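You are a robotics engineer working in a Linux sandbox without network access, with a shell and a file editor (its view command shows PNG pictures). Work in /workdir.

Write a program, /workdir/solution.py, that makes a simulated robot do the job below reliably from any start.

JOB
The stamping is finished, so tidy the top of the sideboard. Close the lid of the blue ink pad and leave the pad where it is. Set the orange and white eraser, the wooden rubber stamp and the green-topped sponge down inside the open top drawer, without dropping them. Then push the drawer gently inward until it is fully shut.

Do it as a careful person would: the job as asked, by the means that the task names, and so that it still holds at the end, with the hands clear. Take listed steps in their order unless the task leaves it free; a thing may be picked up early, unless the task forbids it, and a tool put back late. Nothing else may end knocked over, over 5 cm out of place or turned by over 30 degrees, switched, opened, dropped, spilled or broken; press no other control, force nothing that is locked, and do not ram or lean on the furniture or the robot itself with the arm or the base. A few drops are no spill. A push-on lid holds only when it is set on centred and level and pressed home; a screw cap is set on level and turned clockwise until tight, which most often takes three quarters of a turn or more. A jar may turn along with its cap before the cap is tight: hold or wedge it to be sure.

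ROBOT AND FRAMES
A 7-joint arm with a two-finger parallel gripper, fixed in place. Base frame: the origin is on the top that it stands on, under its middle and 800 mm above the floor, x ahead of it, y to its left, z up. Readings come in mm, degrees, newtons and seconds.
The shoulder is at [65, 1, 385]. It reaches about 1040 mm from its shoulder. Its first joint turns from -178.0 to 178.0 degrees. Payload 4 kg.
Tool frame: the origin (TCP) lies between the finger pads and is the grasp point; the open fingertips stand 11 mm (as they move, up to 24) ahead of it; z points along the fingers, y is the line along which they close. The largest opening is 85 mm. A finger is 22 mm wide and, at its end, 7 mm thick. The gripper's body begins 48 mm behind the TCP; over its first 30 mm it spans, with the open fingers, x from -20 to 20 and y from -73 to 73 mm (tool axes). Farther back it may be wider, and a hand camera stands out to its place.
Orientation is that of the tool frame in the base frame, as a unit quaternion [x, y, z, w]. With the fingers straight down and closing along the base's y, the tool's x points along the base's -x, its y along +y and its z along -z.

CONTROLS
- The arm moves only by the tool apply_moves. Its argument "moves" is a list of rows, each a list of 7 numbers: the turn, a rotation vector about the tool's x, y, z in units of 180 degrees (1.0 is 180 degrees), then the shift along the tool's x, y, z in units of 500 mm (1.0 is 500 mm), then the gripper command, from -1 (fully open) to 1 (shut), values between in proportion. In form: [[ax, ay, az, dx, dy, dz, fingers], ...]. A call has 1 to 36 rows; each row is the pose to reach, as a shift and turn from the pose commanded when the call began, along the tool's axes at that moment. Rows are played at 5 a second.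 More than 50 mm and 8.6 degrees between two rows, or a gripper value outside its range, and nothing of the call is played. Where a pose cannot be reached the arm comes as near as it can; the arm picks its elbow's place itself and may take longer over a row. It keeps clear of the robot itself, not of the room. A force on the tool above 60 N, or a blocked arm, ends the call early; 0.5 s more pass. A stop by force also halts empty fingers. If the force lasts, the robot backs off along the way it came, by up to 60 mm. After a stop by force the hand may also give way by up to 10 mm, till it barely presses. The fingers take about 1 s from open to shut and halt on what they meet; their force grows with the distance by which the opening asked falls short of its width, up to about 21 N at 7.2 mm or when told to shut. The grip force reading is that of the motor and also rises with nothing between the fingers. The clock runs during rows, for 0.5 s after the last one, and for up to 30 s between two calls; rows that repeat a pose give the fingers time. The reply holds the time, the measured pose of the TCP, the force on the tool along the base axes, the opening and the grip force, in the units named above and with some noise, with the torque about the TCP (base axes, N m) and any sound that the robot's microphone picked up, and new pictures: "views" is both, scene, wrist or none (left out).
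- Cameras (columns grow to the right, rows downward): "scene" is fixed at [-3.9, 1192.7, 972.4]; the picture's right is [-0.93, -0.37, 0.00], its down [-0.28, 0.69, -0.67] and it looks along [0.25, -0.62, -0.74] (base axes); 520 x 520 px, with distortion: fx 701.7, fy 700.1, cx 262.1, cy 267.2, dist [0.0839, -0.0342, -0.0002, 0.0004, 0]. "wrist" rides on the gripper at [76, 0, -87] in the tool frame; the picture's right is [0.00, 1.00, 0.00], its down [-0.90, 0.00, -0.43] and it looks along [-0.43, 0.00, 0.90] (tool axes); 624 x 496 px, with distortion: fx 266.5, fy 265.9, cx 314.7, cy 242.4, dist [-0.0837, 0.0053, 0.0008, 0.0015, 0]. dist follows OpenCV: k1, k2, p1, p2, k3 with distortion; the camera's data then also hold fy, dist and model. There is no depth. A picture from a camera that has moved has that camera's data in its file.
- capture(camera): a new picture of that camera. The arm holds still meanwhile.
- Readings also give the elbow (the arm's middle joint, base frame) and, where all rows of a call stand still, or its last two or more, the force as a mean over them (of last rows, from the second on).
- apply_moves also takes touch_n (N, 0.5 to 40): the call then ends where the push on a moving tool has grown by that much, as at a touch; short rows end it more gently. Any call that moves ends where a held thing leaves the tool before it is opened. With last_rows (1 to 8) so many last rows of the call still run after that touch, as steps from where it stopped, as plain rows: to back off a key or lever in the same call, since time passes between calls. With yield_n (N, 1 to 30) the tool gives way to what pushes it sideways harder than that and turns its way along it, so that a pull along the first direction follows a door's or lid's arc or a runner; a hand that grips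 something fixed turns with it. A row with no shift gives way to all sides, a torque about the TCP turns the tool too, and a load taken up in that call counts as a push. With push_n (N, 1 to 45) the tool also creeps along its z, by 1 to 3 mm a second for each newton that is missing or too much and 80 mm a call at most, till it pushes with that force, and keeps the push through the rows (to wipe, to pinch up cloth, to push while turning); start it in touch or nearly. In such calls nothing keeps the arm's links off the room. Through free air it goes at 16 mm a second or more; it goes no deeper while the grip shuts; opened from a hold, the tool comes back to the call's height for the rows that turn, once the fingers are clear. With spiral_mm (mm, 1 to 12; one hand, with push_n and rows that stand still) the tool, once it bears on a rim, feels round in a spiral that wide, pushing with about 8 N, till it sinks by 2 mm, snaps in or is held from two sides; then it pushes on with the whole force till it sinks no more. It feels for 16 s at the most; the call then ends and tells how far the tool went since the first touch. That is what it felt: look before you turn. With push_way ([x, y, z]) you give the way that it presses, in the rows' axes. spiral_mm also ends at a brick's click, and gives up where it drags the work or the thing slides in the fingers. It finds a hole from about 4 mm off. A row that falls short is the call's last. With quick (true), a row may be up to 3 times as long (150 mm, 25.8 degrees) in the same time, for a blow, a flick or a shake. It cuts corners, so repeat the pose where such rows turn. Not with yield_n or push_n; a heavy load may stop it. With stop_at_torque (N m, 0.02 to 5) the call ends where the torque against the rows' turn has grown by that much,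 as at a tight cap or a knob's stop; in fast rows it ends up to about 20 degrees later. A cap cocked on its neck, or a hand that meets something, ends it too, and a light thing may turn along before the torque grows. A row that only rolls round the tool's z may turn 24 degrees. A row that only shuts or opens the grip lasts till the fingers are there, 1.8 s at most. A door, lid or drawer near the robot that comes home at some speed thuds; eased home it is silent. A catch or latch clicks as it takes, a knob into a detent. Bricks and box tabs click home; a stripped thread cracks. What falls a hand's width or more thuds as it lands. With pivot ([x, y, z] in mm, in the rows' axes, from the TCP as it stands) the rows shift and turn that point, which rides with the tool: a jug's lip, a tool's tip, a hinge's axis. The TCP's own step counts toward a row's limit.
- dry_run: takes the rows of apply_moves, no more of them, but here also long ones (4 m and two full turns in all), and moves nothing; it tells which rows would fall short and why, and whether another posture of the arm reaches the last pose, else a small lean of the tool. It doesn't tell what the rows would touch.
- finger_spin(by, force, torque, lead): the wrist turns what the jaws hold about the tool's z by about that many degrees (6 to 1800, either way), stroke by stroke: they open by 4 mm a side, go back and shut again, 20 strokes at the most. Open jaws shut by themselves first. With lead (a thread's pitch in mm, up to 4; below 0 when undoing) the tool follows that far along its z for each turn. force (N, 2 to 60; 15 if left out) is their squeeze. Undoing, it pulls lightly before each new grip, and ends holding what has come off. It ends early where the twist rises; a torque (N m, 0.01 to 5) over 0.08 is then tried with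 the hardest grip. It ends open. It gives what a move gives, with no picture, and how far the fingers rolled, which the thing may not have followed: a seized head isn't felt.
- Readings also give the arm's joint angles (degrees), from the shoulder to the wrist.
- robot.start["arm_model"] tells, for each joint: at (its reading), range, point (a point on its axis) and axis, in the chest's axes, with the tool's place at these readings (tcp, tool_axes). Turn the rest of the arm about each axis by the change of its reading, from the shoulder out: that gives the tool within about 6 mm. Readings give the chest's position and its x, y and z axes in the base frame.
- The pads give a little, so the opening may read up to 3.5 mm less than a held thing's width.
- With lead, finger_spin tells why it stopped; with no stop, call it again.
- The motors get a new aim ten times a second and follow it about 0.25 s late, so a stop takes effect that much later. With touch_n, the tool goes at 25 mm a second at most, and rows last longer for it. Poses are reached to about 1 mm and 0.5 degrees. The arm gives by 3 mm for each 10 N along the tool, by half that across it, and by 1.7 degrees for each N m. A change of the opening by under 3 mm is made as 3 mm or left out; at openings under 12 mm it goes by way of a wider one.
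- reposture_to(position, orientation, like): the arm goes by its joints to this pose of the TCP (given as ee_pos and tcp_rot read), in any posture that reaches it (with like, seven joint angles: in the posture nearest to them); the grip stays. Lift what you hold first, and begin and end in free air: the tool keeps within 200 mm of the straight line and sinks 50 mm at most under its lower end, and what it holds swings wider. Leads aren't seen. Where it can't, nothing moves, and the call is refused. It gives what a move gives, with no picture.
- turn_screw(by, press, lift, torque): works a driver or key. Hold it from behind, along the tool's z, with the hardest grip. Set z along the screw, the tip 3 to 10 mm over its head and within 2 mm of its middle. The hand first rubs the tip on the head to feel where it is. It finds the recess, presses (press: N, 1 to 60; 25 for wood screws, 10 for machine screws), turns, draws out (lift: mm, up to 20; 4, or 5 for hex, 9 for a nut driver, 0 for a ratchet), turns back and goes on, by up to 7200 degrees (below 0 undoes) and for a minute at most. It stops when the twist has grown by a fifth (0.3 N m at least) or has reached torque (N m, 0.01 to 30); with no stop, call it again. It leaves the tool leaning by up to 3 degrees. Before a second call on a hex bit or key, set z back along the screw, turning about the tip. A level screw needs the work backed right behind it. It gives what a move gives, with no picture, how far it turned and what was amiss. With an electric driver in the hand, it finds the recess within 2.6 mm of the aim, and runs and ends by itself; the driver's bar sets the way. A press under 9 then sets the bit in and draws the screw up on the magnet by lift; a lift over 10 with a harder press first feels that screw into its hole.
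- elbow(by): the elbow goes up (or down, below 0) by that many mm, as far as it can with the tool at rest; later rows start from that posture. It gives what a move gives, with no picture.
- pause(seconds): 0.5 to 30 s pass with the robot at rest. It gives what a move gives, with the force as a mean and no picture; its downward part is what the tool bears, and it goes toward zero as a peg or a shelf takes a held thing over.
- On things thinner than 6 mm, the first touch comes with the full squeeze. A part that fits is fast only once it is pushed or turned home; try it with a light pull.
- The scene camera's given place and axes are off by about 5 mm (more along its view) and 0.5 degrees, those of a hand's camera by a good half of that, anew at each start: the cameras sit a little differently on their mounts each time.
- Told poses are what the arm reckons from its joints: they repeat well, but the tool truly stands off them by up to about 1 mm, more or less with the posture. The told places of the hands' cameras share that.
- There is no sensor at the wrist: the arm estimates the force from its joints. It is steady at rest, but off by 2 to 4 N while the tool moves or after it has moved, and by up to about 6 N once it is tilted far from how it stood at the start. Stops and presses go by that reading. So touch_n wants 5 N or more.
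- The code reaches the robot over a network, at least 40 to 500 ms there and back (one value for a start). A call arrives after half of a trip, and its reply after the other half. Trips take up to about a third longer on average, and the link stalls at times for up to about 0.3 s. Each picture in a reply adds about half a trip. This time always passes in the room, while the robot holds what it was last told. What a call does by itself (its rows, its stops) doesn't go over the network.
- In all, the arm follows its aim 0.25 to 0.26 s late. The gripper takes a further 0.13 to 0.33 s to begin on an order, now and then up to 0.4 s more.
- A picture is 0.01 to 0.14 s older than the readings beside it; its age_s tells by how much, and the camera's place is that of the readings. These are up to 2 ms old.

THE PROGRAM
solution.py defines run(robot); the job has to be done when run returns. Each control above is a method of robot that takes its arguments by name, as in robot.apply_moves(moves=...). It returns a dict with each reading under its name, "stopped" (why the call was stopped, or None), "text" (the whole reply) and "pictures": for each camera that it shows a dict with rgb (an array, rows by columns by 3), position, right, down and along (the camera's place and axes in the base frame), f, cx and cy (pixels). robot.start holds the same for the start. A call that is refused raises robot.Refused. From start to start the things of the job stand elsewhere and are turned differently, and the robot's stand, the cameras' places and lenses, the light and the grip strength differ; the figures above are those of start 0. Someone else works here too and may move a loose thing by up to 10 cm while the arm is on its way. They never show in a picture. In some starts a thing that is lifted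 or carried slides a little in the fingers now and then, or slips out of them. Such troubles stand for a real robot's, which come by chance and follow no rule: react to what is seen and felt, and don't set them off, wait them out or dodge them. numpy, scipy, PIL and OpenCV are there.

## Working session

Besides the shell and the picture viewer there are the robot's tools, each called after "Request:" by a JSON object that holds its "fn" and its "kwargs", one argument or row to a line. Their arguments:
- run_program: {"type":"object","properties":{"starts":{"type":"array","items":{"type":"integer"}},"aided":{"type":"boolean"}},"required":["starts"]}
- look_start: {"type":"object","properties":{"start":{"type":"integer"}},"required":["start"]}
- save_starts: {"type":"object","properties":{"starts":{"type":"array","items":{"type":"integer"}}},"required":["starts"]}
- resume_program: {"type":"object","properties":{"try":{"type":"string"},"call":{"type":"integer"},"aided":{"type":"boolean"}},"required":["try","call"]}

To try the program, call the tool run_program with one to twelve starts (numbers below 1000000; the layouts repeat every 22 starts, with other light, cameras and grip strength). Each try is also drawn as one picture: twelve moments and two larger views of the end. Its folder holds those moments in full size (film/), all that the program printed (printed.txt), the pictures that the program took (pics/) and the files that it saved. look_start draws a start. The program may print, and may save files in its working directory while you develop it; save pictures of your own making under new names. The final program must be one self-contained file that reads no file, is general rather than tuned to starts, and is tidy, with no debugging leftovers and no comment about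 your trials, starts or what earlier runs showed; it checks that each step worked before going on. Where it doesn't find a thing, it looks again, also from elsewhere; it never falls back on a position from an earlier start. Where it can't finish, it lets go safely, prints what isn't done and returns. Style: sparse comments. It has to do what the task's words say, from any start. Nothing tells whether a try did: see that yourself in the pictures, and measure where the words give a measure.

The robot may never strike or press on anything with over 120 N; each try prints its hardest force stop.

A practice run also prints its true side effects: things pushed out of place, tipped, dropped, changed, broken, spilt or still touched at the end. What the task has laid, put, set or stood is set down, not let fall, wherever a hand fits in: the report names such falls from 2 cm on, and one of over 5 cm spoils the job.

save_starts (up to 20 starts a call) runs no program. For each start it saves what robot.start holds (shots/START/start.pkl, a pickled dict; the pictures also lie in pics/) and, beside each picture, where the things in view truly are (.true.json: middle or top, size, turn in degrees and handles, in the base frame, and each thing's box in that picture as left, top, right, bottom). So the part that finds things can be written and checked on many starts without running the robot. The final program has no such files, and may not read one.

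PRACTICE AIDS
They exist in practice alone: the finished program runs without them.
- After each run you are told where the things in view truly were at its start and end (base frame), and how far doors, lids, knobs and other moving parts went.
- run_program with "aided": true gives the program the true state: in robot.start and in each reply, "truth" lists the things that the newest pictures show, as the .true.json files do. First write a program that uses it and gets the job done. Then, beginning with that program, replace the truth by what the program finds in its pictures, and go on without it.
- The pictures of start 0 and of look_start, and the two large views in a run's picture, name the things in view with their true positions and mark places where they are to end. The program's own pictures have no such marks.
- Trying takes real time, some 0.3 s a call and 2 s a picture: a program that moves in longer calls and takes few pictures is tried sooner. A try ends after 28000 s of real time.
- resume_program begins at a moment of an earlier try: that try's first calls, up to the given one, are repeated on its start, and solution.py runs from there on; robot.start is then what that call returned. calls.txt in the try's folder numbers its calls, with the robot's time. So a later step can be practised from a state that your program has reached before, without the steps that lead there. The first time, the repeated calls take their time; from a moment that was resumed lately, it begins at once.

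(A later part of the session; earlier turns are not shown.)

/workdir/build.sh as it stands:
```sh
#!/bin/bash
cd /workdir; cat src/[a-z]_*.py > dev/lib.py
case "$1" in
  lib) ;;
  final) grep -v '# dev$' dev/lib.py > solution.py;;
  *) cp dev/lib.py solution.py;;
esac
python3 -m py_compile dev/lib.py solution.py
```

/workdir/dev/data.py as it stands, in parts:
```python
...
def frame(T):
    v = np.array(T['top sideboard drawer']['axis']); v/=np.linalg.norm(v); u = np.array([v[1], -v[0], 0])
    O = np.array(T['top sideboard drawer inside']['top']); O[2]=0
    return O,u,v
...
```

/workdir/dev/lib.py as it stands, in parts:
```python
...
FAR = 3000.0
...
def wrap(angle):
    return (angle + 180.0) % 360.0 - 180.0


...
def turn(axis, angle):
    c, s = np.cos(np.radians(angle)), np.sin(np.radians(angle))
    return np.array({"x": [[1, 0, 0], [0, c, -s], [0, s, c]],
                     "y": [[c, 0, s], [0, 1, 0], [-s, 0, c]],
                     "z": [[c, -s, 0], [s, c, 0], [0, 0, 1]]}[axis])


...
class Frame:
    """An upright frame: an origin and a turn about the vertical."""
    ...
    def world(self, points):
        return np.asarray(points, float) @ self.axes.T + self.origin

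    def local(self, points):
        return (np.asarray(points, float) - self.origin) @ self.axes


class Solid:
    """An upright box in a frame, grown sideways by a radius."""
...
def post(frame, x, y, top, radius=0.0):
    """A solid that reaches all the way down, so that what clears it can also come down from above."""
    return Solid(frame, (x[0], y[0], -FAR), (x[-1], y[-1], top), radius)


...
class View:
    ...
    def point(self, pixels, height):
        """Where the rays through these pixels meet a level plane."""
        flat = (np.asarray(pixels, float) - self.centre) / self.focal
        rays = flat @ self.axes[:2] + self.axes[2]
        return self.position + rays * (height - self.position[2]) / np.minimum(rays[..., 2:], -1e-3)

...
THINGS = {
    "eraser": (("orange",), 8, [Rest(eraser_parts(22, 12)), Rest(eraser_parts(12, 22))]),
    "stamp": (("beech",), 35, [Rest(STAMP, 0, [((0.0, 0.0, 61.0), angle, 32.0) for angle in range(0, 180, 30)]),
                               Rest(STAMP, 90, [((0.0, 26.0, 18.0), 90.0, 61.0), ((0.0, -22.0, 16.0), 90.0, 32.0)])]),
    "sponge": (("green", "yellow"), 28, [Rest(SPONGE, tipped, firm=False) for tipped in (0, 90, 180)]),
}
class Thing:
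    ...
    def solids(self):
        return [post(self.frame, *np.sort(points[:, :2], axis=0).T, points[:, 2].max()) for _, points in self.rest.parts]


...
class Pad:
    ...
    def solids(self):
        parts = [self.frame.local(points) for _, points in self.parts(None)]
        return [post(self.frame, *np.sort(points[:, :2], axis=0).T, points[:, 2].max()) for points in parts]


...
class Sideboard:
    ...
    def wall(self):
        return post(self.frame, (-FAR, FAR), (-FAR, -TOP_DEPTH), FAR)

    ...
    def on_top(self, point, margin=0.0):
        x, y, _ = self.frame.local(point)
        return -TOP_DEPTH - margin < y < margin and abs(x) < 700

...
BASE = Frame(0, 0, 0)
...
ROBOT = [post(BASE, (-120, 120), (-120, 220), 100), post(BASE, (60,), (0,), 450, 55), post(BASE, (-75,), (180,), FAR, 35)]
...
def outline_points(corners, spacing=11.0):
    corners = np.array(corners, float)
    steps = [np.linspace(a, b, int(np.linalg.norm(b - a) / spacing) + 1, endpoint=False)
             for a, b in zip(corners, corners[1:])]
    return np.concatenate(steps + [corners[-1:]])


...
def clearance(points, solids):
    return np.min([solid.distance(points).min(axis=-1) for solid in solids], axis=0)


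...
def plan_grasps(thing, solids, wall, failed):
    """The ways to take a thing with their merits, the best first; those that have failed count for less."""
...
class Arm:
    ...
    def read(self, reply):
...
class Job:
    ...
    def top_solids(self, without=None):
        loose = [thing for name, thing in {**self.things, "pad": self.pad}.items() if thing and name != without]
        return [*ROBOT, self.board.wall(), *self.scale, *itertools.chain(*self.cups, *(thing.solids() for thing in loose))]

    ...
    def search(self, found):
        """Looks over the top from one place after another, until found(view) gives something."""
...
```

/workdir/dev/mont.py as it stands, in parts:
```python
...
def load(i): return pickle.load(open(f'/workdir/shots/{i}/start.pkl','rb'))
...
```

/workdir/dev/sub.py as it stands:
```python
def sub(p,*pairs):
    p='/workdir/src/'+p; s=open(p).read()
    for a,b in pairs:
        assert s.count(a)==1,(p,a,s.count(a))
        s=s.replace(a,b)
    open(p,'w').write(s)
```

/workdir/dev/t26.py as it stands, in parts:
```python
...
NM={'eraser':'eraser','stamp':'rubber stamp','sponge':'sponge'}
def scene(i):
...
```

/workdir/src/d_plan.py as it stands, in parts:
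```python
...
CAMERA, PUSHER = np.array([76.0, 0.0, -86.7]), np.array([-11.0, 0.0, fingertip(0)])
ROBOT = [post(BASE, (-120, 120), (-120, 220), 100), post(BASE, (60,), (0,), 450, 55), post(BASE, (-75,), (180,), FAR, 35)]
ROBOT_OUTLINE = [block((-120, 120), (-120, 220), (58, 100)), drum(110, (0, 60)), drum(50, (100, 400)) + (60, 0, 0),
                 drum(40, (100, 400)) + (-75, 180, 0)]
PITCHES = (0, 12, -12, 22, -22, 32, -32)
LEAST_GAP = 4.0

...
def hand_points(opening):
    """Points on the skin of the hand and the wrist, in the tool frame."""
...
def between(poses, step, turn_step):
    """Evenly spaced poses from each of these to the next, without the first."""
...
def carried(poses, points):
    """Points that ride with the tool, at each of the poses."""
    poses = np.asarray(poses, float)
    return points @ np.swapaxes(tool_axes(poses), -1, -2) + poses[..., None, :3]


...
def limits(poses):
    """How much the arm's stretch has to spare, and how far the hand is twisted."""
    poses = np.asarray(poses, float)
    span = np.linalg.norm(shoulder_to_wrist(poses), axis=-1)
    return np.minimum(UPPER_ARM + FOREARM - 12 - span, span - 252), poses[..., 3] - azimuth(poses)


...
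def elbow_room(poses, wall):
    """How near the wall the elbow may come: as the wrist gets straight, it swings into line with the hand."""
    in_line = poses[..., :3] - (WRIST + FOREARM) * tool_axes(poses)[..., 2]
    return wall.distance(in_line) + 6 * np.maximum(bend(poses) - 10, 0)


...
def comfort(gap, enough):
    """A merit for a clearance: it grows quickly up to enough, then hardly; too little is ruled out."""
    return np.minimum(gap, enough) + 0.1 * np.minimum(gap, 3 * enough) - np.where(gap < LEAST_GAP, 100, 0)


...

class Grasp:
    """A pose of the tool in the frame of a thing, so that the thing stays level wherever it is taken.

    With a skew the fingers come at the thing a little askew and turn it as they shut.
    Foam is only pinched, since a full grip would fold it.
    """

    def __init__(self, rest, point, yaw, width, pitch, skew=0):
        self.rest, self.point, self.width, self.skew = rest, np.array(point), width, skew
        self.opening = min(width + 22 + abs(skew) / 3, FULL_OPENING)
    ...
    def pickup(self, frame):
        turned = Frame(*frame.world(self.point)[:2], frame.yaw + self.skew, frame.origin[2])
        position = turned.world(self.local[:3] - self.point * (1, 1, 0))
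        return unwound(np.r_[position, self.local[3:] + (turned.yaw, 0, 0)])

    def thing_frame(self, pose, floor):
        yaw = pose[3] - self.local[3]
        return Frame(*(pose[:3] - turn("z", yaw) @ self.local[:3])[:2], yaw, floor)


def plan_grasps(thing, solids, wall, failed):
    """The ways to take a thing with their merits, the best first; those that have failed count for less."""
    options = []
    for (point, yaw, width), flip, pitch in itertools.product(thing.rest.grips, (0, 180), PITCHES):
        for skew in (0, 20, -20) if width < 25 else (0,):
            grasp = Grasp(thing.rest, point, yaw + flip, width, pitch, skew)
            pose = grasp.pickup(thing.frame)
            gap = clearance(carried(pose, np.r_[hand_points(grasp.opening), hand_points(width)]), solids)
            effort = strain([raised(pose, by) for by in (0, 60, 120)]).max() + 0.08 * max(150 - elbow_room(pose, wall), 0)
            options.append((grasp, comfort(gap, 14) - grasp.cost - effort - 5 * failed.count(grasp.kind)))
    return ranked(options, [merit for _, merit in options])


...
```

View /workdir/view/a.png

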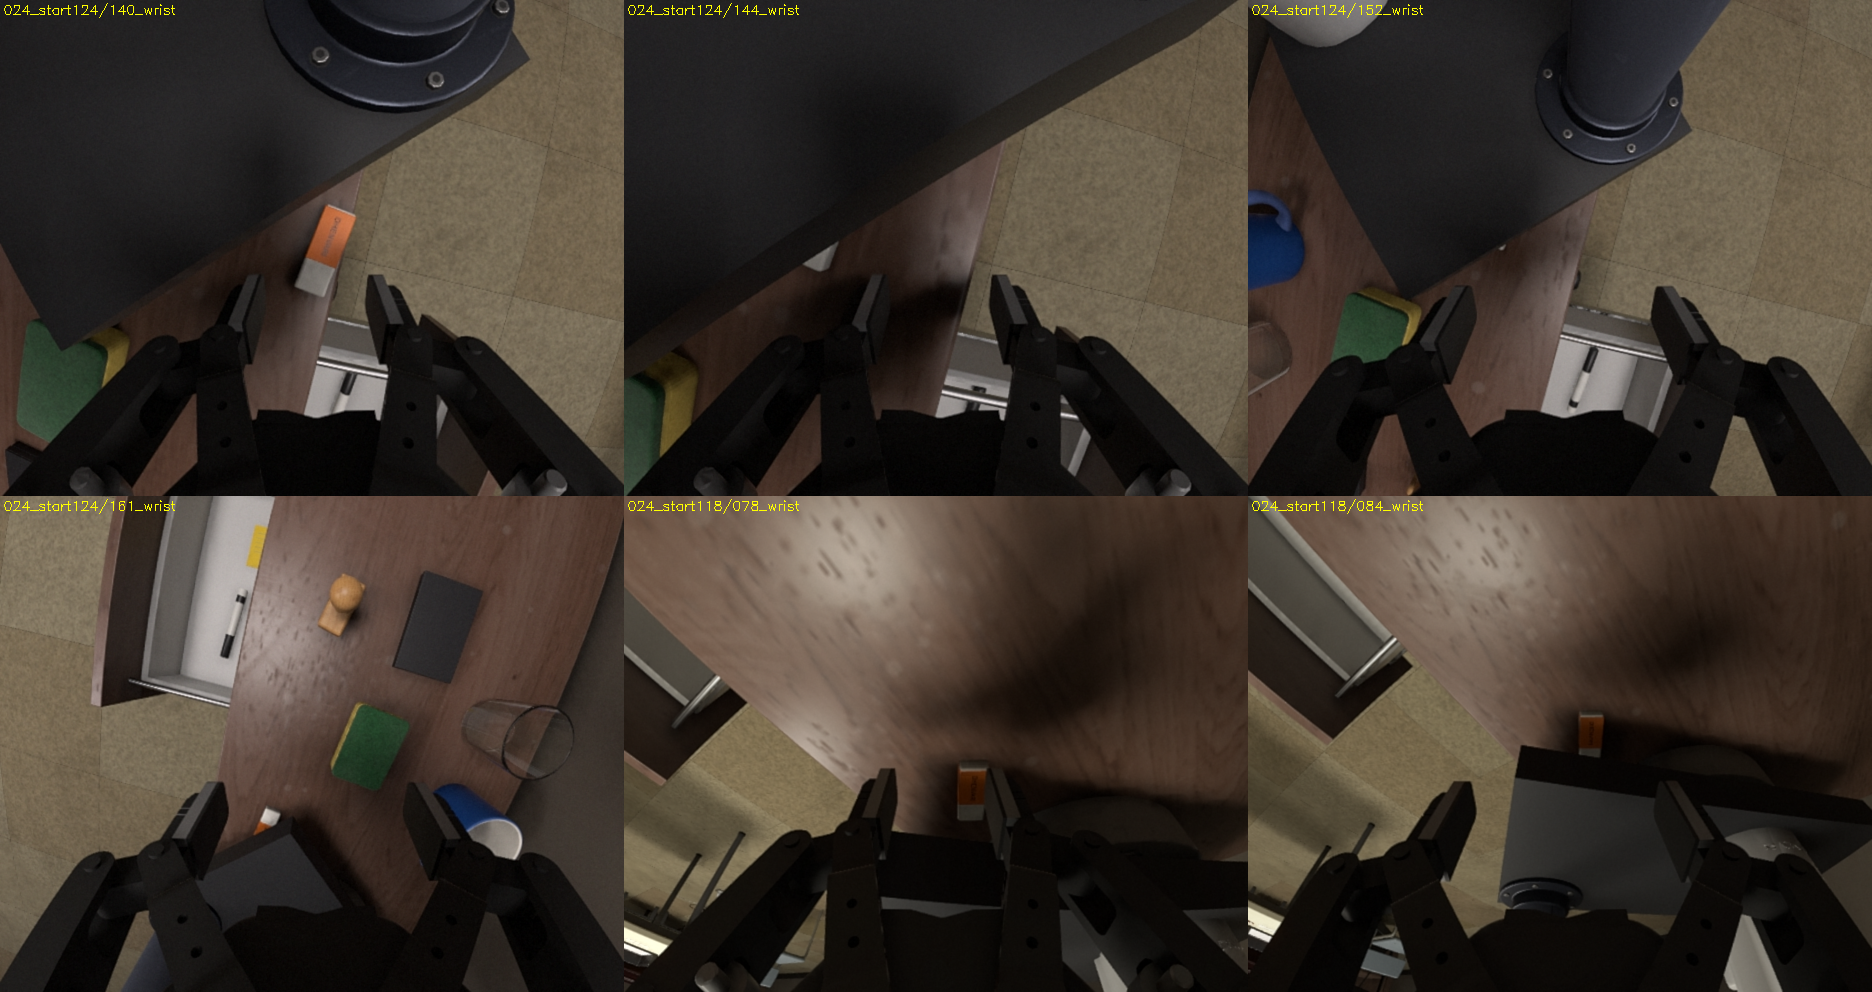

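```bash
cd /workdir/dev; cat t26.py; cat t20.py | head -30; python3 -c "
import pickle
s=pickle.load(open('../shots/0/start.pkl','rb'))
import pprint; pprint.pprint(s['arm_model'],width=200)"; cd ..; grep -h -c . runs/024_start*/calls.txt; grep -n capture runs/024_start124/calls.txt | head -14;  grep -n capture runs/024_start118/calls.txt | head -14
```

```text
# offline: every layout, things moved at random by up to 100 mm -> is there a plan?
from util import *
import cam,time,sys
NM={'eraser':'eraser','stamp':'rubber stamp','sponge':'sponge'}
def scene(i):
    T={}
    for j in (i,i+22):
        if j<40:
            for c in ('scene','wrist'): T={**cam.truth(j,c),**T}
    for d in RUNS:
        if int(d[-2:])%22==i: T={**alltruth(d),**T}
    if not all(k in T for k in ('mug','eraser','rubber stamp','sponge')): return None
    O,u,v=frame(T); yaw=heading(u); b=Sideboard(*(O-20*v)[:2],yaw,220); F=b.frame
    sub=lambda x,y,a=0: Frame(*F.world((x,y,0))[:2],yaw+a)
    pad=Pad(*(T['ink pad']['centre'] if 'ink pad' in T else np.array(T['ink pad lid']['centre'])+51*v)[:2],yaw,0)
    m=F.local(T['mug']['centre'])+(15,-9,0); mf=sub(m[0],m[1],152)
    cups=[post(mf,(0,),(0,),96,42),post(mf,(0,64),(0,),85,9),post(sub(m[0]+126,m[1]),(0,),(0,),96,42)]
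    th={n:Thing(n,THINGS[n][2][0],Frame(*T[NM[n]]['centre'][:2],syaw(T[NM[n]]))) for n in NM}
    J=Job.__new__(Job); J.board=b; J.pad=pad; J.things=th; J.stowed={}; J.cups=[cups]; J.scale=[post(sub(310,-135),(-85,85),(-110,110),23)]
    J.contents=[post(sub(-64,86,-5),(-67,67),(-10,10),-204)]; J.flat=[post(sub(89,38),(-37,37),(-48,48),-204)]; J.failed=[]
    return J
def describe(J,n):
    th=J.things[n]; pl=J.plan(th); F=J.board.frame
    if not pl: return f" | {n[:2]} NONE"
    g,sp=pl[0]; gp=g.pickup(th.frame); ps=sp[0]; S=J.top_solids(n)
    gap=min(clearance(carried(ps,hand_points(g.release)),J.drawer_solids()),clearance(carried(ps,g.load),J.drawer_solids()))
    out=f" | {n[:2]} w{g.width:.0f} p{gp[4]:.0f} k{g.skew} o{g.point[0]:.0f} g{clearance(carried(gp,hand_points(g.opening)),S):.0f} e{elbow_room(gp,J.board.wall()):.0f}>{F.local(ps[:3])[:2].round()} g{gap:.0f}"
    J.stowed[n]=Thing(n,g.rest,g.thing_frame(ps,DRAWER_FLOOR))
    return out
if __name__=='__main__':
  for i in (map(int,sys.argv[1:]) if sys.argv[1:] else range(22)):
    J=scene(i)
    if not J: print(i,'missing'); continue
    out=str(i)
    for n in NM: out+=describe(J,n); del J.things[n]
    print(out,flush=True)
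from util import *
import sys
def truth(st):
    f=glob.glob(f'/workdir/shots/{st}/**/*.true.json',recursive=True)
    T={}
    for g in f:
        for t in json.load(open(g))['things']: T[t['name']]=t
    return T
if __name__=='__main__':
  for run in sys.argv[1:]:
    n=pics(run)[1:4]
    white=white_point(P(run,n[0])['rgb'])
    vs=[pv(run,k,white) for k in n]
    sh=mount_shift(vs,[v.tool for v in vs])
    T=truth(int(run.split('start')[1])%22)
    d=T['top sideboard drawer inside']; yaw=d['yaw']+180 if 'yaw' in d else None
    if yaw is None: print(d); break
    c=d.get('top',d.get('centre')); F=Frame(c[0],c[1],yaw); F=Frame(*F.world((0,-20,0))[:2],yaw)
    vs=[pv(run,k,white,sh) for k in n]
    b,q=fit_sideboard(vs[:1],[(*F.origin[:2],F.yaw,220)],(10,6,2,8))
    print(run,'shift',sh.round(1),'board err',F.local(b.frame.origin).round(1),round(b.frame.yaw-F.yaw,2),round(b.face),round(q,2))
    for k in pics(run)[1:8]:
        v=pv(run,k,white,sh); out=[]
        for name,tn in (('eraser','eraser'),('stamp','rubber stamp'),('sponge','sponge')):
            t=find_thing(name,[v],0,lambda p:np.linalg.norm(p[:2]-T[tn]['centre'][:2])<70)
            if t and t.quality>.75:
                e=t.frame.origin-np.r_[T[tn]['centre'][:2],0]; out.append((name,(e@v.tool[1])[:2].round(1).tolist()))
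        print('  ',k,round(v.position[2]),out)
{'at': [95.36, 27.68, -13.75, 89.2, 7.06, 63.95, 69.32],
 'axis': [[0.0, 0.0, 1.0], [-0.9956, -0.0934, 0.0], [0.0434, -0.4625, -0.8856], [-0.9474, -0.3004, 0.1104], [0.3176, -0.8406, 0.4388], [-0.9354, -0.3535, -0.0001], [0.0001, -0.0004, 1.0]],
 'point': [[60.0, 0.0, -128.3], [65.4, 0.5, 0.0], [62.6, 98.4, 186.3], [47.4, 193.8, 373.4], [-24.8, 367.1, 282.6], [-58.7, 456.0, 236.1], [-58.8, 456.0, 68.7]],
 'range': [[-175.0, 175.0], [-126.0, 126.0], [-175.0, 175.0], [2.0, 145.0], [-175.0, 175.0], [-117.0, 117.0], [-175.0, 175.0]],
 'slides': [False, False, False, False, False, False, False],
 'tcp': [-58.8, 456.1, -73.4],
 'tool_axes': [[-1.0, -0.0004, 0.0001], [-0.0004, 1.0, 0.0004], [-0.0001, 0.0004, -1.0]]}
198
965
128
155
22:22 22.5 s capture
29:29 34.1 s capture
36:36 44.2 s capture
39:39 47.1 s capture
44:44 56.7 s capture
48:48 62.0 s capture
57:57 80.6 s capture
112:112 154.0 s capture
116:116 158.7 s capture
119:119 163.8 s capture
126:126 172.6 s capture
134:134 184.0 s capture
140:140 191.7 s capture
146:146 198.4 s capture
6:6 10.8 s capture
13:13 23.3 s capture
21:21 35.6 s capture
24:24 39.1 s capture
31:31 52.9 s capture
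36:36 61.1 s capture
51:51 89.1 s capture
57:57 98.5 s capture
61:61 104.7 s capture
66:66 112.9 s capture
72:72 121.8 s capture
76:76 126.3 s capture
82:82 134.5 s capture
86:86 138.9 s capture
```

```bash
cd /workdir; python3 - <<'E'
import re
L=open('runs/024_start124/trace.txt').read().splitlines()
for l in L[:105]: print(l[:125])
print()
for i,l in enumerate(L):
    m=re.search(r' w (\d+)',l)
    if m and 0<int(m.group(1))<85: print(i,l[:150])
E
```

```text
0.0 [431, 196, 298, 180, -0, 0] q [4, 26, -34, 100, 16, 59, 136] w 0 f [0, 0, 0] o 85.2 0.1  None
1.2 [431, 196, 298, 180, -0, 0] q [4, 26, -34, 100, 16, 59, 136] w 0 f [0.2, -0.3, 0] o 85.2 0.1  None
2.9 [431, 196, 298, 180, -0, 0] q [4, 26, -34, 100, 16, 59, 136] w 63 f [0.2, -0.1, -0.1] o 85.2 0.1  None
4.1 [431, 196, 298, 180, -0, 0] q [11, 24, -24, 100, 11, 58, 142] w 87 f [1.2, 0.2, -0.5] o 85.2 0.0  None
4.9 [431, 196, 298, 180, -0, 0] q [11, 24, -24, 100, 11, 58, 142] w 87 f [1.3, 0.3, -0.6] o 85.2 0.1  None
5.8 [431, 196, 298, 180, -0, 0] q [11, 24, -24, 100, 11, 58, 142] w 87 f [1.3, 0.3, -0.7] o 85.2 0.1  None
6.6 [414, 211, 298, 173, 0, 0] q [14, 23, -23, 101, 10, 58, 133] w 97 f [0.8, 0.9, 0.4] o 85.2 0.0  None
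7.5 [414, 211, 297, 173, 0, 0] q [14, 23, -23, 101, 10, 58, 133] w 97 f [1.1, 1.1, 0.3] o 85.2 0.0  None
8.3 [398, 226, 298, 166, 1, 0] q [17, 22, -22, 102, 8, 59, 124] w 107 f [-0.5, 0.8, -0.4] o 85.2 0.1  None
9.2 [398, 226, 298, 166, 2, -0] q [17, 22, -22, 102, 8, 59, 125] w 105 f [-0.1, 0.3, -0.5] o 85.2 0.1  None
10.0 [382, 242, 298, 159, 3, 0] q [20, 22, -21, 102, 7, 59, 117] w 113 f [-0.4, -0.4, -0.1] o 85.2 0.1  None
10.9 [382, 242, 298, 160, 3, 0] q [19, 22, -21, 102, 6, 59, 117] w 112 f [-0.3, -0.4, 0.2] o 85.2 0.1  None
11.7 [366, 256, 298, 153, 3, 0] q [23, 22, -20, 103, 6, 58, 108] w 123 f [1.6, 1.2, 0] o 85.2 0.1  None
12.6 [366, 257, 297, 153, 3, 0] q [23, 22, -20, 103, 6, 58, 108] w 123 f [1.4, 0.6, -0.4] o 85.2 0.0  None
13.4 [349, 272, 298, 146, 4, -0] q [25, 21, -20, 104, 4, 57, 100] w 130 f [1.2, 0.3, -0.3] o 85.2 0.1  None
14.3 [349, 272, 298, 146, 4, -0] q [25, 21, -20, 104, 4, 57, 101] w 130 f [1.3, 0.5, -0.3] o 85.2 0.1  None
15.3 [316, 302, 297, 133, 5, -0] q [32, 20, -18, 106, 1, 55, 83] w 147 f [0.6, 0.5, -1.1] o 85.2 0.0  None
16.3 [284, 333, 298, 119, 6, -0] q [38, 19, -17, 107, -0, 52, 65] w 164 f [2.1, -0.7, -1.9] o 85.2 0.1  None
17.5 [236, 378, 298, 99, 9, 0] q [49, 18, -14, 109, -2, 47, 37] w 189 f [1, 0.9, -0.5] o 85.2 0.1  None
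19.1 [170, 439, 298, 72, 12, 0] q [78, 18, 2, 107, 0, 42, -4] w 254 f [0.9, 0.3, 0.2] o 85.2 0.1  None
22.4 [104, 499, 230, 45, 15, -0] q [87, 31, -6, 103, 23, 38, -64] w 327 f [0.1, 0.4, -0.3] o 85.2 0.1  None
25.9 [145, 530, 230, 121, 15, -0] q [48, 42, -44, 95, 28, 42, 21] w 208 f [1.4, 0.3, -0.7] o 85.2 0.0  None
27.7 [145, 530, 230, 121, 15, -0] q [61, 36, -22, 96, 4, 39, 41] w 262 f [0.7, 0.9, 0.4] o 85.2 0.0  None
29.7 [169, 549, 230, 169, 15, -0] q [52, 50, -36, 75, 14, 62, 85] w 232 f [2.1, 0.8, 0.3] o 85.2 0.1  None
31.6 [169, 549, 230, 169, 15, -0] q [69, 44, -3, 76, -14, 63, 105] w 314 f [1.2, -0.2, -0.9] o 85.2 0.1  None
34.0 [191, 565, 230, 210, 15, 0] q [68, 55, -9, 54, -3, 82, 137] w 328 f [0.3, -1.7, 0.6] o 85.2 0.0  None
37.0 [254, 504, 300, 155, 15, 0] q [60, 37, -0, 76, -16, 69, 101] w 261 f [-0.2, -0.7, 0.5] o 85.2 0.1  None
39.0 [308, 453, 300, 107, 15, 0] q [62, 27, 12, 94, -23, 53, 68] w 251 f [1.7, 1.7, 0.3] o 85.2 0.1  None
41.0 [362, 400, 300, 59, 15, -0] q [73, 24, 29, 102, -21, 44, 25] w 275 f [0.4, 1.1, -0.2] o 85.2 0.0  None
42.6 [362, 400, 300, 59, 15, -0] q [60, 22, 12, 102, -10, 42, 15] w 237 f [-0.6, 1.6, -2.1] o 85.2 0.0  None
44.1 [378, 385, 300, 45, 15, -0] q [64, 22, 17, 102, -8, 42, 2] w 247 f [0, 0.3, -1.7] o 85.2 0.1  None
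47.0 [258, 265, 300, 45, -0, 0] q [67, 11, 16, 116, -4, 53, -4] w 224 f [1.4, 0, -0.1] o 85.2 0.1  None
53.1 [258, 265, 300, 45, -0, 0] q [67, 11, 16, 116, -4, 53, -4] w 224 f [1.4, 0, 0.1] o 85.2 0.0  None
55.4 [361, 235, 264, 30, 10, -0] q [56, 15, 20, 121, -7, 35, -2] w 214 f [1.9, 0.5, -0.6] o 85.2 0.1  None
56.6 [359, 235, 190, 30, 10, -0] q [51, 24, 15, 127, -13, 20, 4] w 211 f [2, 0.7, 0] o 85.2 0.1  None
59.6 [359, 235, 190, 30, 10, -0] q [51, 24, 15, 127, -13, 20, 4] w 211 f [2.1, 0.7, 0.2] o 0.0 27.5  None
61.9 [427, 250, 150, 45, -0, 0] q [41, 38, 10, 106, -11, 37, 21] w 176 f [1.1, -0.1, -1] o 0.0 27.9  None
64.0 [427, 249, 114, 45, -0, 0] q [40, 43, 9, 107, -12, 31, 22] w 169 f [1, 0.5, -0.8] o 0.0 27.1  None
65.8 [427, 250, 90, 45, 0, -0] q [40, 46, 8, 108, -12, 27, 22] w 166 f [1.9, 0.3, 1] o 0.0 28.0  None
70.8 [359, 316, 58, 45, 0, 0] q [51, 49, 7, 109, -15, 22, 12] w 229 f [0.8, -0.1, -0.1] o 0.0 27.2  None
73.9 [359, 317, 39, 45, 0, 0] q [51, 52, 6, 109, -15, 20, 13] w 227 f [0.5, -0.6, 1] o 0.0 30.8 thud stopped in row 13: the f
75.7 [360, 317, 150, 45, 0, 0] q [54, 38, 10, 108, -12, 35, 9] w 232 f [1.1, 1.2, -0.6] o 0.0 27.4  None
78.1 [360, 317, 150, 45, 0, 0] q [54, 38, 10, 108, -12, 35, 9] w 232 f [1.3, 1.3, -0.4] o 85.2 0.0  None
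80.5 [359, 236, 190, 30, 10, -0] q [51, 24, 15, 126, -13, 21, 4] w 213 f [1.2, 0.8, 0.4] o 85.2 0.0  None
83.5 [359, 236, 190, 30, 10, -0] q [51, 24, 15, 126, -13, 21, 4] w 213 f [1.3, 0.8, 0.4] o 85.2 0.1  None
85.8 [346, 237, 190, 38, 10, -0] q [48, 23, 10, 128, -12, 18, 10] w 202 f [1.3, 0, -1.6] o 85.2 0.1  None
87.4 [335, 239, 190, 45, 11, -0] q [45, 22, 6, 130, -11, 17, 16] w 194 f [0.8, 0.7, -1.1] o 85.2 0.0  None
89.0 [326, 240, 190, 52, 11, -0] q [42, 22, 2, 131, -10, 16, 21] w 185 f [1.8, -0.2, -1.5] o 85.2 0.0  None
90.6 [314, 240, 190, 59, 11, -0] q [39, 22, -2, 133, -9, 15, 27] w 176 f [2.3, 0.1, -1.4] o 85.2 0.1  None
92.0 [306, 241, 191, 64, 12, 0] q [34, 21, -7, 134, -9, 14, 32] w 165 f [0.8, -0.2, 0.3] o 85.2 0.0  None
93.4 [297, 240, 189, 70, 12, -0] q [33, 21, -10, 134, -8, 14, 36] w 162 f [1.8, -1, -0.2] o 85.2 0.0  None
94.8 [289, 243, 190, 75, 12, -0] q [29, 21, -14, 135, -7, 14, 40] w 153 f [-0.4, 0.7, 0.1] o 85.2 0.1  None
96.0 [284, 243, 190, 79, 13, -0] q [28, 21, -16, 135, -6, 14, 43] w 148 f [2.3, 0.5, 0.3] o 85.2 0.0  None
97.2 [276, 244, 190, 83, 13, 0] q [24, 22, -20, 136, -6, 14, 47] w 138 f [1.2, -1.1, 0.3] o 85.2 0.1  None
98.0 [276, 243, 190, 83, 13, 0] q [24, 22, -20, 136, -6, 14, 47] w 138 f [0.9, -1.3, 0.3] o 85.2 0.0  None
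99.2 [270, 243, 190, 87, 13, -0] q [23, 22, -22, 136, -5, 14, 50] w 136 f [0.3, -0.2, 0.3] o 85.2 0.0  None
100.1 [270, 243, 190, 87, 13, -0] q [23, 22, -22, 136, -5, 14, 50] w 135 f [0.4, -0.1, 0.4] o 85.2 0.1  None
101.3 [263, 245, 190, 91, 14, -0] q [21, 22, -23, 136, -6, 14, 54] w 132 f [-0.7, 1.2, 0.9] o 85.2 0.0  None
102.2 [263, 244, 190, 91, 14, -0] q [21, 22, -23, 136, -6, 14, 54] w 132 f [-0.4, 0.8, 0.8] o 85.2 0.1  None
103.2 [260, 245, 190, 94, 13, -0] q [22, 22, -24, 136, -5, 15, 55] w 132 f [0.8, 0.6, 0.4] o 85.2 0.0  None
104.1 [260, 245, 190, 94, 13, -0] q [22, 22, -24, 136, -5, 15, 55] w 132 f [0.9, 0.7, 0.3] o 85.2 0.0  None
105.1 [255, 245, 190, 97, 14, -0] q [19, 23, -26, 136, -4, 15, 58] w 124 f [0.3, -1.5, 0.5] o 85.2 0.1  None
107.0 [255, 245, 190, 97, 14, 0] q [36, 20, -5, 137, -32, 18, 87] w 170 f [3, -1.4, -0.1] o 85.2 0.0  None
108.5 [247, 245, 189, 102, 14, -0] q [34, 20, -8, 137, -32, 18, 90] w 166 f [0.1, 0.9, 0.9] o 85.2 0.0  None
109.9 [239, 246, 190, 107, 14, -0] q [32, 20, -10, 137, -30, 19, 94] w 162 f [0.6, -0.6, -0.8] o 85.2 0.1  None
111.3 [229, 248, 190, 113, 15, -0] q [31, 21, -12, 137, -29, 20, 98] w 159 f [0, 0.4, 1] o 85.2 0.2  None
112.7 [221, 248, 190, 118, 15, 0] q [31, 21, -14, 137, -27, 21, 100] w 157 f [1, 0.4, 1.6] o 85.2 0.0  None
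113.9 [215, 248, 190, 122, 15, 0] q [30, 21, -15, 137, -26, 22, 103] w 155 f [1.1, -1.2, -1.4] o 85.2 0.1  None
115.0 [210, 249, 190, 126, 16, -0] q [29, 22, -17, 137, -26, 22, 106] w 151 f [0.2, -0.2, 0.7] o 85.2 0.0  None
116.2 [201, 250, 191, 130, 15, -0] q [30, 22, -17, 136, -24, 23, 106] w 155 f [1.7, 1.2, 1.3] o 85.2 0.1  None
117.4 [197, 249, 190, 134, 16, -0] q [29, 22, -19, 136, -23, 24, 109] w 150 f [0.5, 0.9, 0.7] o 85.2 0.1  None
118.3 [196, 249, 190, 134, 16, -0] q [29, 22, -19, 136, -23, 24, 109] w 150 f [0.3, 0.8, 0.6] o 85.2 0.1  None
119.5 [190, 251, 190, 139, 16, 0] q [29, 23, -19, 135, -21, 25, 111] w 150 f [-0.4, -0.4, 0.7] o 85.2 0.1  None
120.4 [190, 251, 190, 139, 16, 0] q [29, 23, -19, 135, -21, 25, 111] w 150 f [-0.4, -0.4, 0.5] o 85.2 0.0  None
121.6 [184, 251, 190, 142, 17, -0] q [30, 23, -19, 136, -22, 25, 114] w 153 f [0.9, 0.6, 0.6] o 85.2 0.1  None
122.5 [184, 250, 190, 142, 17, -0] q [30, 23, -19, 136, -22, 25, 114] w 152 f [0.9, 0.8, 0.5] o 85.2 0.2  None
123.7 [177, 251, 190, 146, 16, -0] q [32, 23, -19, 135, -20, 26, 115] w 156 f [1.8, 2.3, -0.2] o 85.2 0.0  None
124.6 [177, 251, 190, 146, 16, -0] q [32, 23, -19, 135, -20, 26, 115] w 156 f [1.7, 2.2, -0.1] o 85.2 0.1  None
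125.8 [171, 252, 190, 151, 17, 0] q [31, 24, -20, 134, -18, 28, 117] w 154 f [1.5, 0.4, 0.3] o 85.2 0.0  None
126.7 [171, 252, 190, 151, 17, 0] q [31, 24, -20, 134, -19, 28, 117] w 154 f [1.4, 0.3, 0.2] o 85.2 0.1  None
127.8 [164, 252, 190, 155, 17, -0] q [32, 24, -22, 134, -17, 28, 119] w 154 f [1.9, -0.3, -1.4] o 85.2 0.1  None
128.7 [164, 252, 190, 155, 17, -0] q [32, 24, -22, 134, -17, 28, 119] w 154 f [1.8, -0.2, -1.2] o 85.2 0.1  None
129.9 [158, 253, 190, 159, 17, -0] q [32, 24, -22, 134, -16, 29, 120] w 156 f [1.4, -0.5, -0.1] o 85.2 0.1  None
130.8 [158, 252, 190, 159, 17, -0] q [32, 24, -22, 134, -16, 29, 120] w 156 f [1.5, -0.6, -0.2] o 85.2 0.0  None
132.0 [151, 254, 190, 163, 17, -0] q [33, 25, -23, 133, -14, 30, 121] w 158 f [1.7, 0.9, 0.4] o 85.2 0.1  None
133.7 [152, 254, 190, 163, 18, -0] q [50, 23, -2, 134, -29, 34, 137] w 206 f [0.6, 0, -1.1] o 85.2 0.1  None
135.5 [139, 254, 190, 171, 18, 0] q [52, 24, -2, 132, -27, 36, 140] w 216 f [1.2, -0.7, 0.2] o 85.2 0.1  None
137.3 [126, 256, 191, 179, 18, -0] q [54, 24, -4, 131, -24, 37, 143] w 220 f [0.4, 0.2, 1.6] o 85.2 0.1  None
139.1 [114, 256, 190, 187, 19, 0] q [56, 25, -6, 130, -21, 38, 144] w 227 f [1.7, 2.1, -0.3] o 85.2 0.1  None
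141.1 [98, 257, 190, 197, 20, 0] q [58, 26, -8, 128, -17, 40, 146] w 235 f [2.4, -0.2, 0.4] o 85.2 0.0  None
143.1 [84, 259, 190, 206, 20, -0] q [62, 27, -8, 127, -15, 42, 148] w 249 f [0, 0.7, -0.4] o 85.2 0.1  None
145.3 [67, 260, 191, 217, 21, 0] q [65, 28, -11, 125, -11, 44, 150] w 262 f [2, 0.7, -0.5] o 85.2 0.0  None
147.7 [48, 262, 190, 229, 21, -0] q [69, 30, -14, 122, -7, 47, 152] w 279 f [-0.2, 0.2, 1.6] o 85.2 0.0  None
150.3 [32, 263, 183, 240, 22, 0] q [74, 32, -15, 120, -3, 49, 154] w 303 f [1.3, -0.1, 0.2] o 85.2 0.1  None
151.2 [32, 263, 184, 240, 22, 0] q [74, 32, -15, 120, -3, 49, 154] w 303 f [1.6, -0.4, 0.1] o 85.2 0.0  None
153.0 [31, 263, 150, 240, 22, -0] q [74, 37, -15, 122, -2, 42, 154] w 318 f [1.2, 0.1, 1] o 85.2 0.0  None
153.9 [31, 263, 150, 240, 22, -0] q [74, 37, -15, 122, -2, 42, 154] w 317 f [1.4, 0.2, 0.9] o 85.2 0.0  None
155.9 [31, 263, 150, 240, 22, -0] q [74, 37, -15, 122, -2, 42, 154] w 317 f [1.2, 0, 0.9] o 51.1 0.0  None
157.7 [32, 261, 79, 238, 22, -0] q [76, 47, -12, 123, -2, 30, 154] w 352 f [1.9, 1.1, -0.6] o 51.1 0.0  None
158.6 [32, 261, 79, 238, 22, -0] q [76, 47, -12, 123, -2, 30, 154] w 352 f [1.8, 1, -0.8] o 51.1 0.1  None
162.2 [30, 261, 29, 239, 22, -0] q [76, 56, -13, 122, 3, 23, 151] w 371 f [1.2, 0.2, -0.7] o 51.1 0.0  None
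163.7 [29, 261, 29, 239, 22, -0] q [81, 55, -5, 122, -13, 24, 167] w 398 f [-0.6, -1.4, -2] o 51.1 0.1  None
165.7 [29, 261, 150, 239, 22, -0] q [76, 36, -13, 122, -4, 41, 155] w 321 f [1.8, 0, 0.1] o 51.1 0.1  None
166.6 [29, 261, 150, 239, 22, -0] q [76, 36, -13, 122, -4, 41, 155] w 321 f [1.8, 0.1, 0.4] o 51.1 0.1  None
169.7 [29, 261, 150, 239, 22, -0] q [76, 36, -13, 122, -4, 41, 155] w 321 f [1.8, 0.1, 0.2] o 85.2 0.1  None

2 2.9 [431, 196, 298, 180, -0, 0] q [4, 26, -34, 100, 16, 59, 136] w 63 f [0.2, -0.1, -0.1] o 85.2 0.1  None
```

```bash
cd /workdir/dev; grep -h -E "doubted|not there|has moved" -B0 ../runs/02[0-4]*/printed.txt | sort | uniq -c; cat > t27.py <<'E'
# Monte Carlo: a thing moved by 50..100 mm -> is there a grasp?
from t26 import *
def moved(J,n,rng):
    th=J.things[n]; x,y,h=th.rest.size/(2,2,1)
    foot=outline_points([(x,y,1),(-x,y,1),(-x,-y,1),(x,-y,1),(x,y,1)],8)
    others=[s for s in J.top_solids(n) if s is not ROBOT[0]]+[post(BASE,(0,),(0,),60,110)]+([ROBOT[0]] if h>58 else [])
    while True:
        a=rng.uniform(0,360); d=rng.uniform(50,100)
        f=Frame(*(th.frame.origin+turn('z',a)@(d,0,0))[:2],th.frame.yaw+rng.uniform(-5,5)); p=f.world(foot)
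        if clearance(p,[s for s in others if not(s is ROBOT[2] or s is ROBOT[1])])>3 and all(J.board.on_top(q,-2) for q in p): return Thing(n,th.rest,f)
if __name__=='__main__':
  rng=np.random.default_rng(0); N=int(sys.argv[1]); bad={n:0 for n in NM}; tot=0; cases=[]
  for i in range(22):
    J=scene(i); out=str(i); tot+=N
    for n in NM:
        th=J.things[n]
        for k in range(N):
            m=moved(J,n,rng); J.things[n]=m
            g=plan_grasps(m,J.top_solids(n),J.board.wall(),[])
            J.things[n]=th
            cases.append((i,n,*m.frame.origin[:2],m.frame.yaw,len(g)))
            if not g:
                bad[n]+=1; out+=f" {n[:2]}({m.frame.origin[0]:.0f},{m.frame.origin[1]:.0f},{wrap(m.frame.yaw):.0f})"
        del J.things[n]
    print(out,flush=True)
  print(bad,tot); pickle.dump(cases,open('cases.pkl','wb'))
E
cd ..; ./build.sh lib; cd dev; time python3 t27.py 16
```

```text
     10 --
      8 eraser doubted
      7 eraser not there
      1 sponge not there
      1 stamp not there
0 sp(412,344,-50)
1 st(773,414,67)
2 er(198,-52,124) er(149,-48,123) er(135,81,119) er(145,46,124) er(137,97,125)
3
4
5
6
7 sp(475,344,-47)
8 er(106,239,-170)
9 er(123,170,-99) er(70,195,-94) er(96,206,-91) er(90,201,-93) sp(342,225,-52) sp(353,216,-53) sp(202,140,-48)
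10
11
12
13 er(297,-204,-62) er(297,-213,-56)
14 er(14,155,33) er(-4,184,38) er(80,176,41) er(103,208,32) er(61,214,32) er(-1,188,35) sp(270,182,43) sp(241,156,41)
15
16 er(144,-55,94) er(166,-45,92) er(135,-19,94) er(130,5,92)
17 er(323,-217,66) er(310,-228,65)
18 er(146,-64,52)
19 er(222,-122,165) er(251,-123,165) er(258,-124,171) st(480,-237,87) st(479,-233,92)
20
21 sp(437,-104,-83)
{'eraser': 28, 'stamp': 3, 'sponge': 8} 352
real	1m47.115s
user	1m46.975s
sys	0m0.118s
```

```bash
cd /workdir; cp -r src /workdir/dev/src_024; cd dev; cat sub.py; cat > p1.py <<'E'
from sub import sub
sub('d_plan.py',
('''ROBOT = [post(BASE, (-120, 120), (-120, 220), 100), post(BASE, (60,), (0,), 450, 55), post(BASE, (-75,), (180,), FAR, 35)]
''','''SLAB = Solid(BASE, (-120, -120, 59), (120, 220, 100))
UNDER_SLAB = post(BASE, (-120, 120), (-120, 220), 100)
ROBOT = [SLAB, post(BASE, (0,), (0,), 60, 110), post(BASE, (60,), (0,), 450, 55), post(BASE, (-75,), (180,), FAR, 35)]
'''),
('''PITCHES = (0, 12, -12, 22, -22, 32, -32)
''','''PITCHES, STEEP_PITCHES = (0, 12, -12, 22, -22, 32, -32), (44, -45, 54, 63)
'''),
('''class Grasp:
''','''def way_out(pose, points):
    """The pose drawn back, level and along the fingers, until these points can rise past the robot's slab."""
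    poses = pose - np.sign(pose[4]) * np.arange(0, 200, 10)[:, None] * np.r_[turn("z", pose[3])[:, 0], 0, 0, 0]
    if clearance(carried(pose, points), [UNDER_SLAB]) > 2:
        return pose
    return poses[np.argmax(clearance(carried(poses, points), [UNDER_SLAB]) > 14)]


class Grasp:
'''),
('''    def thing_frame(self''','''    def entry(self, frame):
        return way_out(self.pickup(frame), np.r_[hand_points(self.opening), self.load])

    def gap(self, thing, solids):
        """The least room that the hand has on its way in to the thing, and the thing on its way out."""
        pose, entry = self.pickup(thing.frame), self.entry(thing.frame)
        way, hand = between([entry, pose], 15, 5), np.r_[hand_points(self.opening), hand_points(self.width)]
        if clearance(carried(way, hand_points(self.opening)), thing.solids()).min() < 2:
            return 0
        hauled = clearance(carried(way[:-2], self.load), solids).min() if len(way) > 2 else FAR
        return min(clearance(carried(way, hand), solids).min(), clearance(carried(entry, hand), [*solids, UNDER_SLAB]),
                   clearance(carried(entry, self.load), [UNDER_SLAB]) + 8, hauled)

    def thing_frame(self'''),
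('''def plan_grasps(thing, solids, wall, failed):''','''def plan_grasps(thing, pitches, solids, wall, failed):'''),
('''(0, 180), PITCHES):''','''(0, 180), pitches):'''),
('''            gap = clearance(carried(pose, np.r_[hand_points(grasp.opening), hand_points(width)]), solids)
''',''),
('''comfort(gap, 14) - grasp.cost''','''comfort(grasp.gap(thing, solids), 14) - grasp.cost'''),
)
E
python3 p1.py; cd ..; ./build.sh lib; cd dev; cat > t28.py <<'E'
from t26 import *
cases=pickle.load(open('cases.pkl','rb')); S={}
for i,n,x,y,yaw,k in cases:
    if k: continue
    J=scene(i)
    for m in NM:
        if m==n: break
        del J.things[m]
    th=J.things[n]=Thing(n,THINGS[n][2][0],Frame(x,y,yaw)); so=J.top_solids(n); t=time.time()
    g=plan_grasps(th,PITCHES+STEEP_PITCHES,so,J.board.wall(),[])
    out=f"{i} {n[:2]}({x:.0f},{y:.0f},{wrap(yaw):.0f}) loc {J.board.frame.local((x,y,0))[:2].round()} n={len(g)} {time.time()-t:.1f}s"
    for gr,m in g[:2]:
        p=gr.pickup(th.frame); e=gr.entry(th.frame)
        out+=f" | w{gr.width:.0f} p{p[4]:.0f} k{gr.skew} o{gr.point[0]:.0f} gap{gr.gap(th,so):.0f} in{np.linalg.norm(e-p):.0f} tw{limits(p)[1]:.0f} sp{limits(p)[0]:.0f} e{elbow_room(p,J.board.wall()):.0f} m{m:.0f}"
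    print(out,flush=True)
E
python3 t28.py
```

```text
def sub(p,*pairs):
    p='/workdir/src/'+p; s=open(p).read()
    for a,b in pairs:
        assert s.count(a)==1,(p,a,s.count(a))
        s=s.replace(a,b)
    open(p,'w').write(s)
0 sp(412,344,-50) loc [ -15. -175.] n=0 0.2s
1 st(773,414,67) loc [ 290. -381.] n=0 0.3s
2 er(198,-52,124) loc [-302. -229.] n=4 0.9s | w62 p54 k0 o0 gap19 in0 tw-128 sp157 e696 m3 | w62 p44 k0 o0 gap12 in0 tw-128 sp108 e571 m1
2 er(149,-48,123) loc [-351. -225.] n=1 1.2s | w62 p63 k0 o0 gap5 in20 tw-124 sp162 e743 m-9
2 er(135,81,119) loc [-365.  -96.] n=1 1.4s | w22 p54 k20 o-18 gap5 in50 tw109 sp101 e111 m-16
2 er(145,46,124) loc [-355. -131.] n=6 1.3s | w22 p54 k20 o0 gap8 in30 tw122 sp113 e144 m-6 | w22 p44 k20 o-18 gap13 in40 tw131 sp74 e105 m-7
2 er(137,97,125) loc [-363.  -80.] n=10 1.4s | w22 p63 k20 o0 gap12 in40 tw100 sp140 e213 m-2 | w22 p54 k20 o-18 gap15 in50 tw108 sp107 e172 m-3
7 sp(475,344,-47) loc [  29. -220.] n=0 0.2s
8 er(106,239,-170) loc [-306.  -33.] n=42 1.2s | w22 p44 k0 o-18 gap17 in60 tw117 sp173 e310 m3 | w22 p-32 k0 o-18 gap11 in60 tw-64 sp119 e272 m2
9 er(123,170,-99) loc [-342.  -94.] n=2 1.4s | w62 p44 k0 o0 gap8 in30 tw104 sp92 e56 m-10 | w62 p54 k0 o0 gap6 in30 tw104 sp138 e82 m-12
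9 er(70,195,-94) loc [-363.  -39.] n=1 1.3s | w22 p-45 k0 o-18 gap6 in80 tw-1 sp215 e968 m-5
9 er(96,206,-91) loc [-336.  -49.] n=10 1.1s | w22 p-45 k0 o-18 gap15 in60 tw8 sp227 e985 m4 | w22 p-45 k0 o-9 gap8 in60 tw8 sp219 e970 m-0
9 er(90,201,-93) loc [-344.  -49.] n=5 1.1s | w22 p-45 k0 o-18 gap10 in70 tw5 sp222 e969 m-0 | w22 p-45 k0 o-9 gap7 in70 tw5 sp214 e954 m-2
9 sp(342,225,-52) loc [-149. -210.] n=0 0.2s
9 sp(353,216,-53) loc [-148. -224.] n=0 0.2s
9 sp(202,140,-48) loc [-308. -171.] n=0 0.2s
13 er(297,-204,-62) loc [-145.  -62.] n=2 0.8s | w62 p54 k0 o0 gap4 in0 tw-113 sp215 e1153 m-8 | w62 p63 k0 o0 gap5 in0 tw-113 sp179 e1277 m-9
13 er(297,-213,-56) loc [-139.  -68.] n=0 0.8s
14 er(14,155,33) loc [-380.  -78.] n=0 1.7s
14 er(-4,184,38) loc [-373.  -44.] n=0 1.7s
14 er(80,176,41) loc [-319. -110.] n=0 1.5s
14 er(103,208,32) loc [-280. -103.] n=2 1.3s | w22 p-32 k20 o9 gap5 in70 tw-23 sp144 e510 m-6 | w22 p-22 k20 o18 gap4 in70 tw-22 sp97 e409 m-8
14 er(61,214,32) loc [-305.  -68.] n=4 1.4s | w22 p63 k20 o18 gap11 in70 tw149 sp180 e825 m-9 | w22 p63 k20 o9 gap8 in70 tw147 sp186 e819 m-9
14 er(-1,188,35) loc [-368.  -44.] n=0 1.7s
14 sp(270,182,43) loc [-180. -240.] n=0 0.2s
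14 sp(241,156,41) loc [-219. -237.] n=0 0.2s
16 er(144,-55,94) loc [-406. -232.] n=0 1.4s
16 er(166,-45,92) loc [-384. -222.] n=0 1.4s
16 er(135,-19,94) loc [-415. -196.] n=0 1.3s
16 er(130,5,92) loc [-420. -172.] n=1 1.5s | w62 p-45 k0 o0 gap10 in20 tw-2 sp79 e372 m0
17 er(323,-217,66) loc [-227. -344.] n=0 0.8s
17 er(310,-228,65) loc [-240. -355.] n=0 0.8s
18 er(146,-64,52) loc [-404. -191.] n=24 1.6s | w22 p54 k-20 o0 gap17 in30 tw-118 sp114 e671 m1 | w22 p-45 k-20 o9 gap17 in30 tw58 sp75 e575 m1
19 er(222,-122,165) loc [-328. -249.] n=2 1.0s | w62 p54 k0 o0 gap20 in0 tw-70 sp67 e704 m3 | w62 p63 k0 o0 gap22 in0 tw-71 sp108 e840 m2
19 er(251,-123,165) loc [-299. -250.] n=4 0.9s | w62 p54 k0 o0 gap13 in0 tw-75 sp90 e731 m2 | w62 p44 k0 o0 gap13 in0 tw-75 sp49 e594 m2
19 er(258,-124,171) loc [-292. -251.] n=4 0.9s | w62 p54 k0 o0 gap15 in0 tw-70 sp78 e709 m3 | w62 p44 k0 o0 gap15 in0 tw-69 sp38 e603 m2
19 st(480,-237,87) loc [ -70. -364.] n=0 0.3s
19 st(479,-233,92) loc [ -71. -360.] n=0 0.3s
21 sp(437,-104,-83) loc [-113. -231.] n=0 0.2s
```

```bash
cd /workdir/dev; cat > t29.py <<'E'
from t26 import *
cases=pickle.load(open('cases.pkl','rb')); S={}
for i,n,x,y,yaw,k in cases:
    if k or (n=='eraser' and i in (2,8,9,14,18,19)): continue
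    J=scene(i)
    for m in NM:
        if m==n: break
        del J.things[m]
    th=J.things[n]=Thing(n,THINGS[n][2][0],Frame(x,y,yaw))
    a,b,h=th.rest.size/(2,2,1)
    foot=th.frame.world(outline_points([(a,b,1),(-a,b,1),(-a,-b,1),(a,-b,1),(a,b,1)],4))
    named={'slab':[UNDER_SLAB],'foot':[ROBOT[1]],'wall':[J.board.wall()],'scale':J.scale,'cups':J.cups[0],'pad':J.pad.solids(),**{m:t.solids() for m,t in J.things.items() if m!=n}}
    print(i,n,round(x),round(y),round(wrap(yaw)),{k:round(float(clearance(foot,v))) for k,v in named.items() if clearance(foot,v)<70})
E
python3 t29.py
```

```text
0 sponge 412 344 -50 {'cups': 24, 'pad': 7}
1 stamp 773 414 67 {'wall': 10}
7 sponge 475 344 -47 {'cups': 19, 'pad': 8}
9 sponge 342 225 -52 {'cups': 28, 'pad': 8}
9 sponge 353 216 -53 {'cups': 13, 'pad': 5}
9 sponge 202 140 -48 {'slab': 29, 'cups': 68}
13 eraser 297 -204 -62 {'sponge': 7}
13 eraser 297 -213 -56 {'sponge': 4}
14 sponge 270 182 43 {'cups': 17, 'pad': 60}
14 sponge 241 156 41 {'slab': 67, 'cups': 18}
16 eraser 144 -55 94 {'slab': 11, 'foot': 23, 'cups': 61}
16 eraser 166 -45 92 {'slab': 34, 'foot': 44, 'cups': 50}
16 eraser 135 -19 94 {'slab': 3, 'foot': 13}
16 eraser 130 5 92 {'slab': -2, 'foot': 10}
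17 eraser 323 -217 66 {'wall': 40, 'cups': 8}
17 eraser 310 -228 65 {'wall': 29, 'cups': 16}
19 stamp 480 -237 87 {'wall': 22, 'cups': 8}
19 stamp 479 -233 92 {'wall': 26, 'cups': 5}
21 sponge 437 -104 -83 {'cups': 9, 'pad': 13}
```

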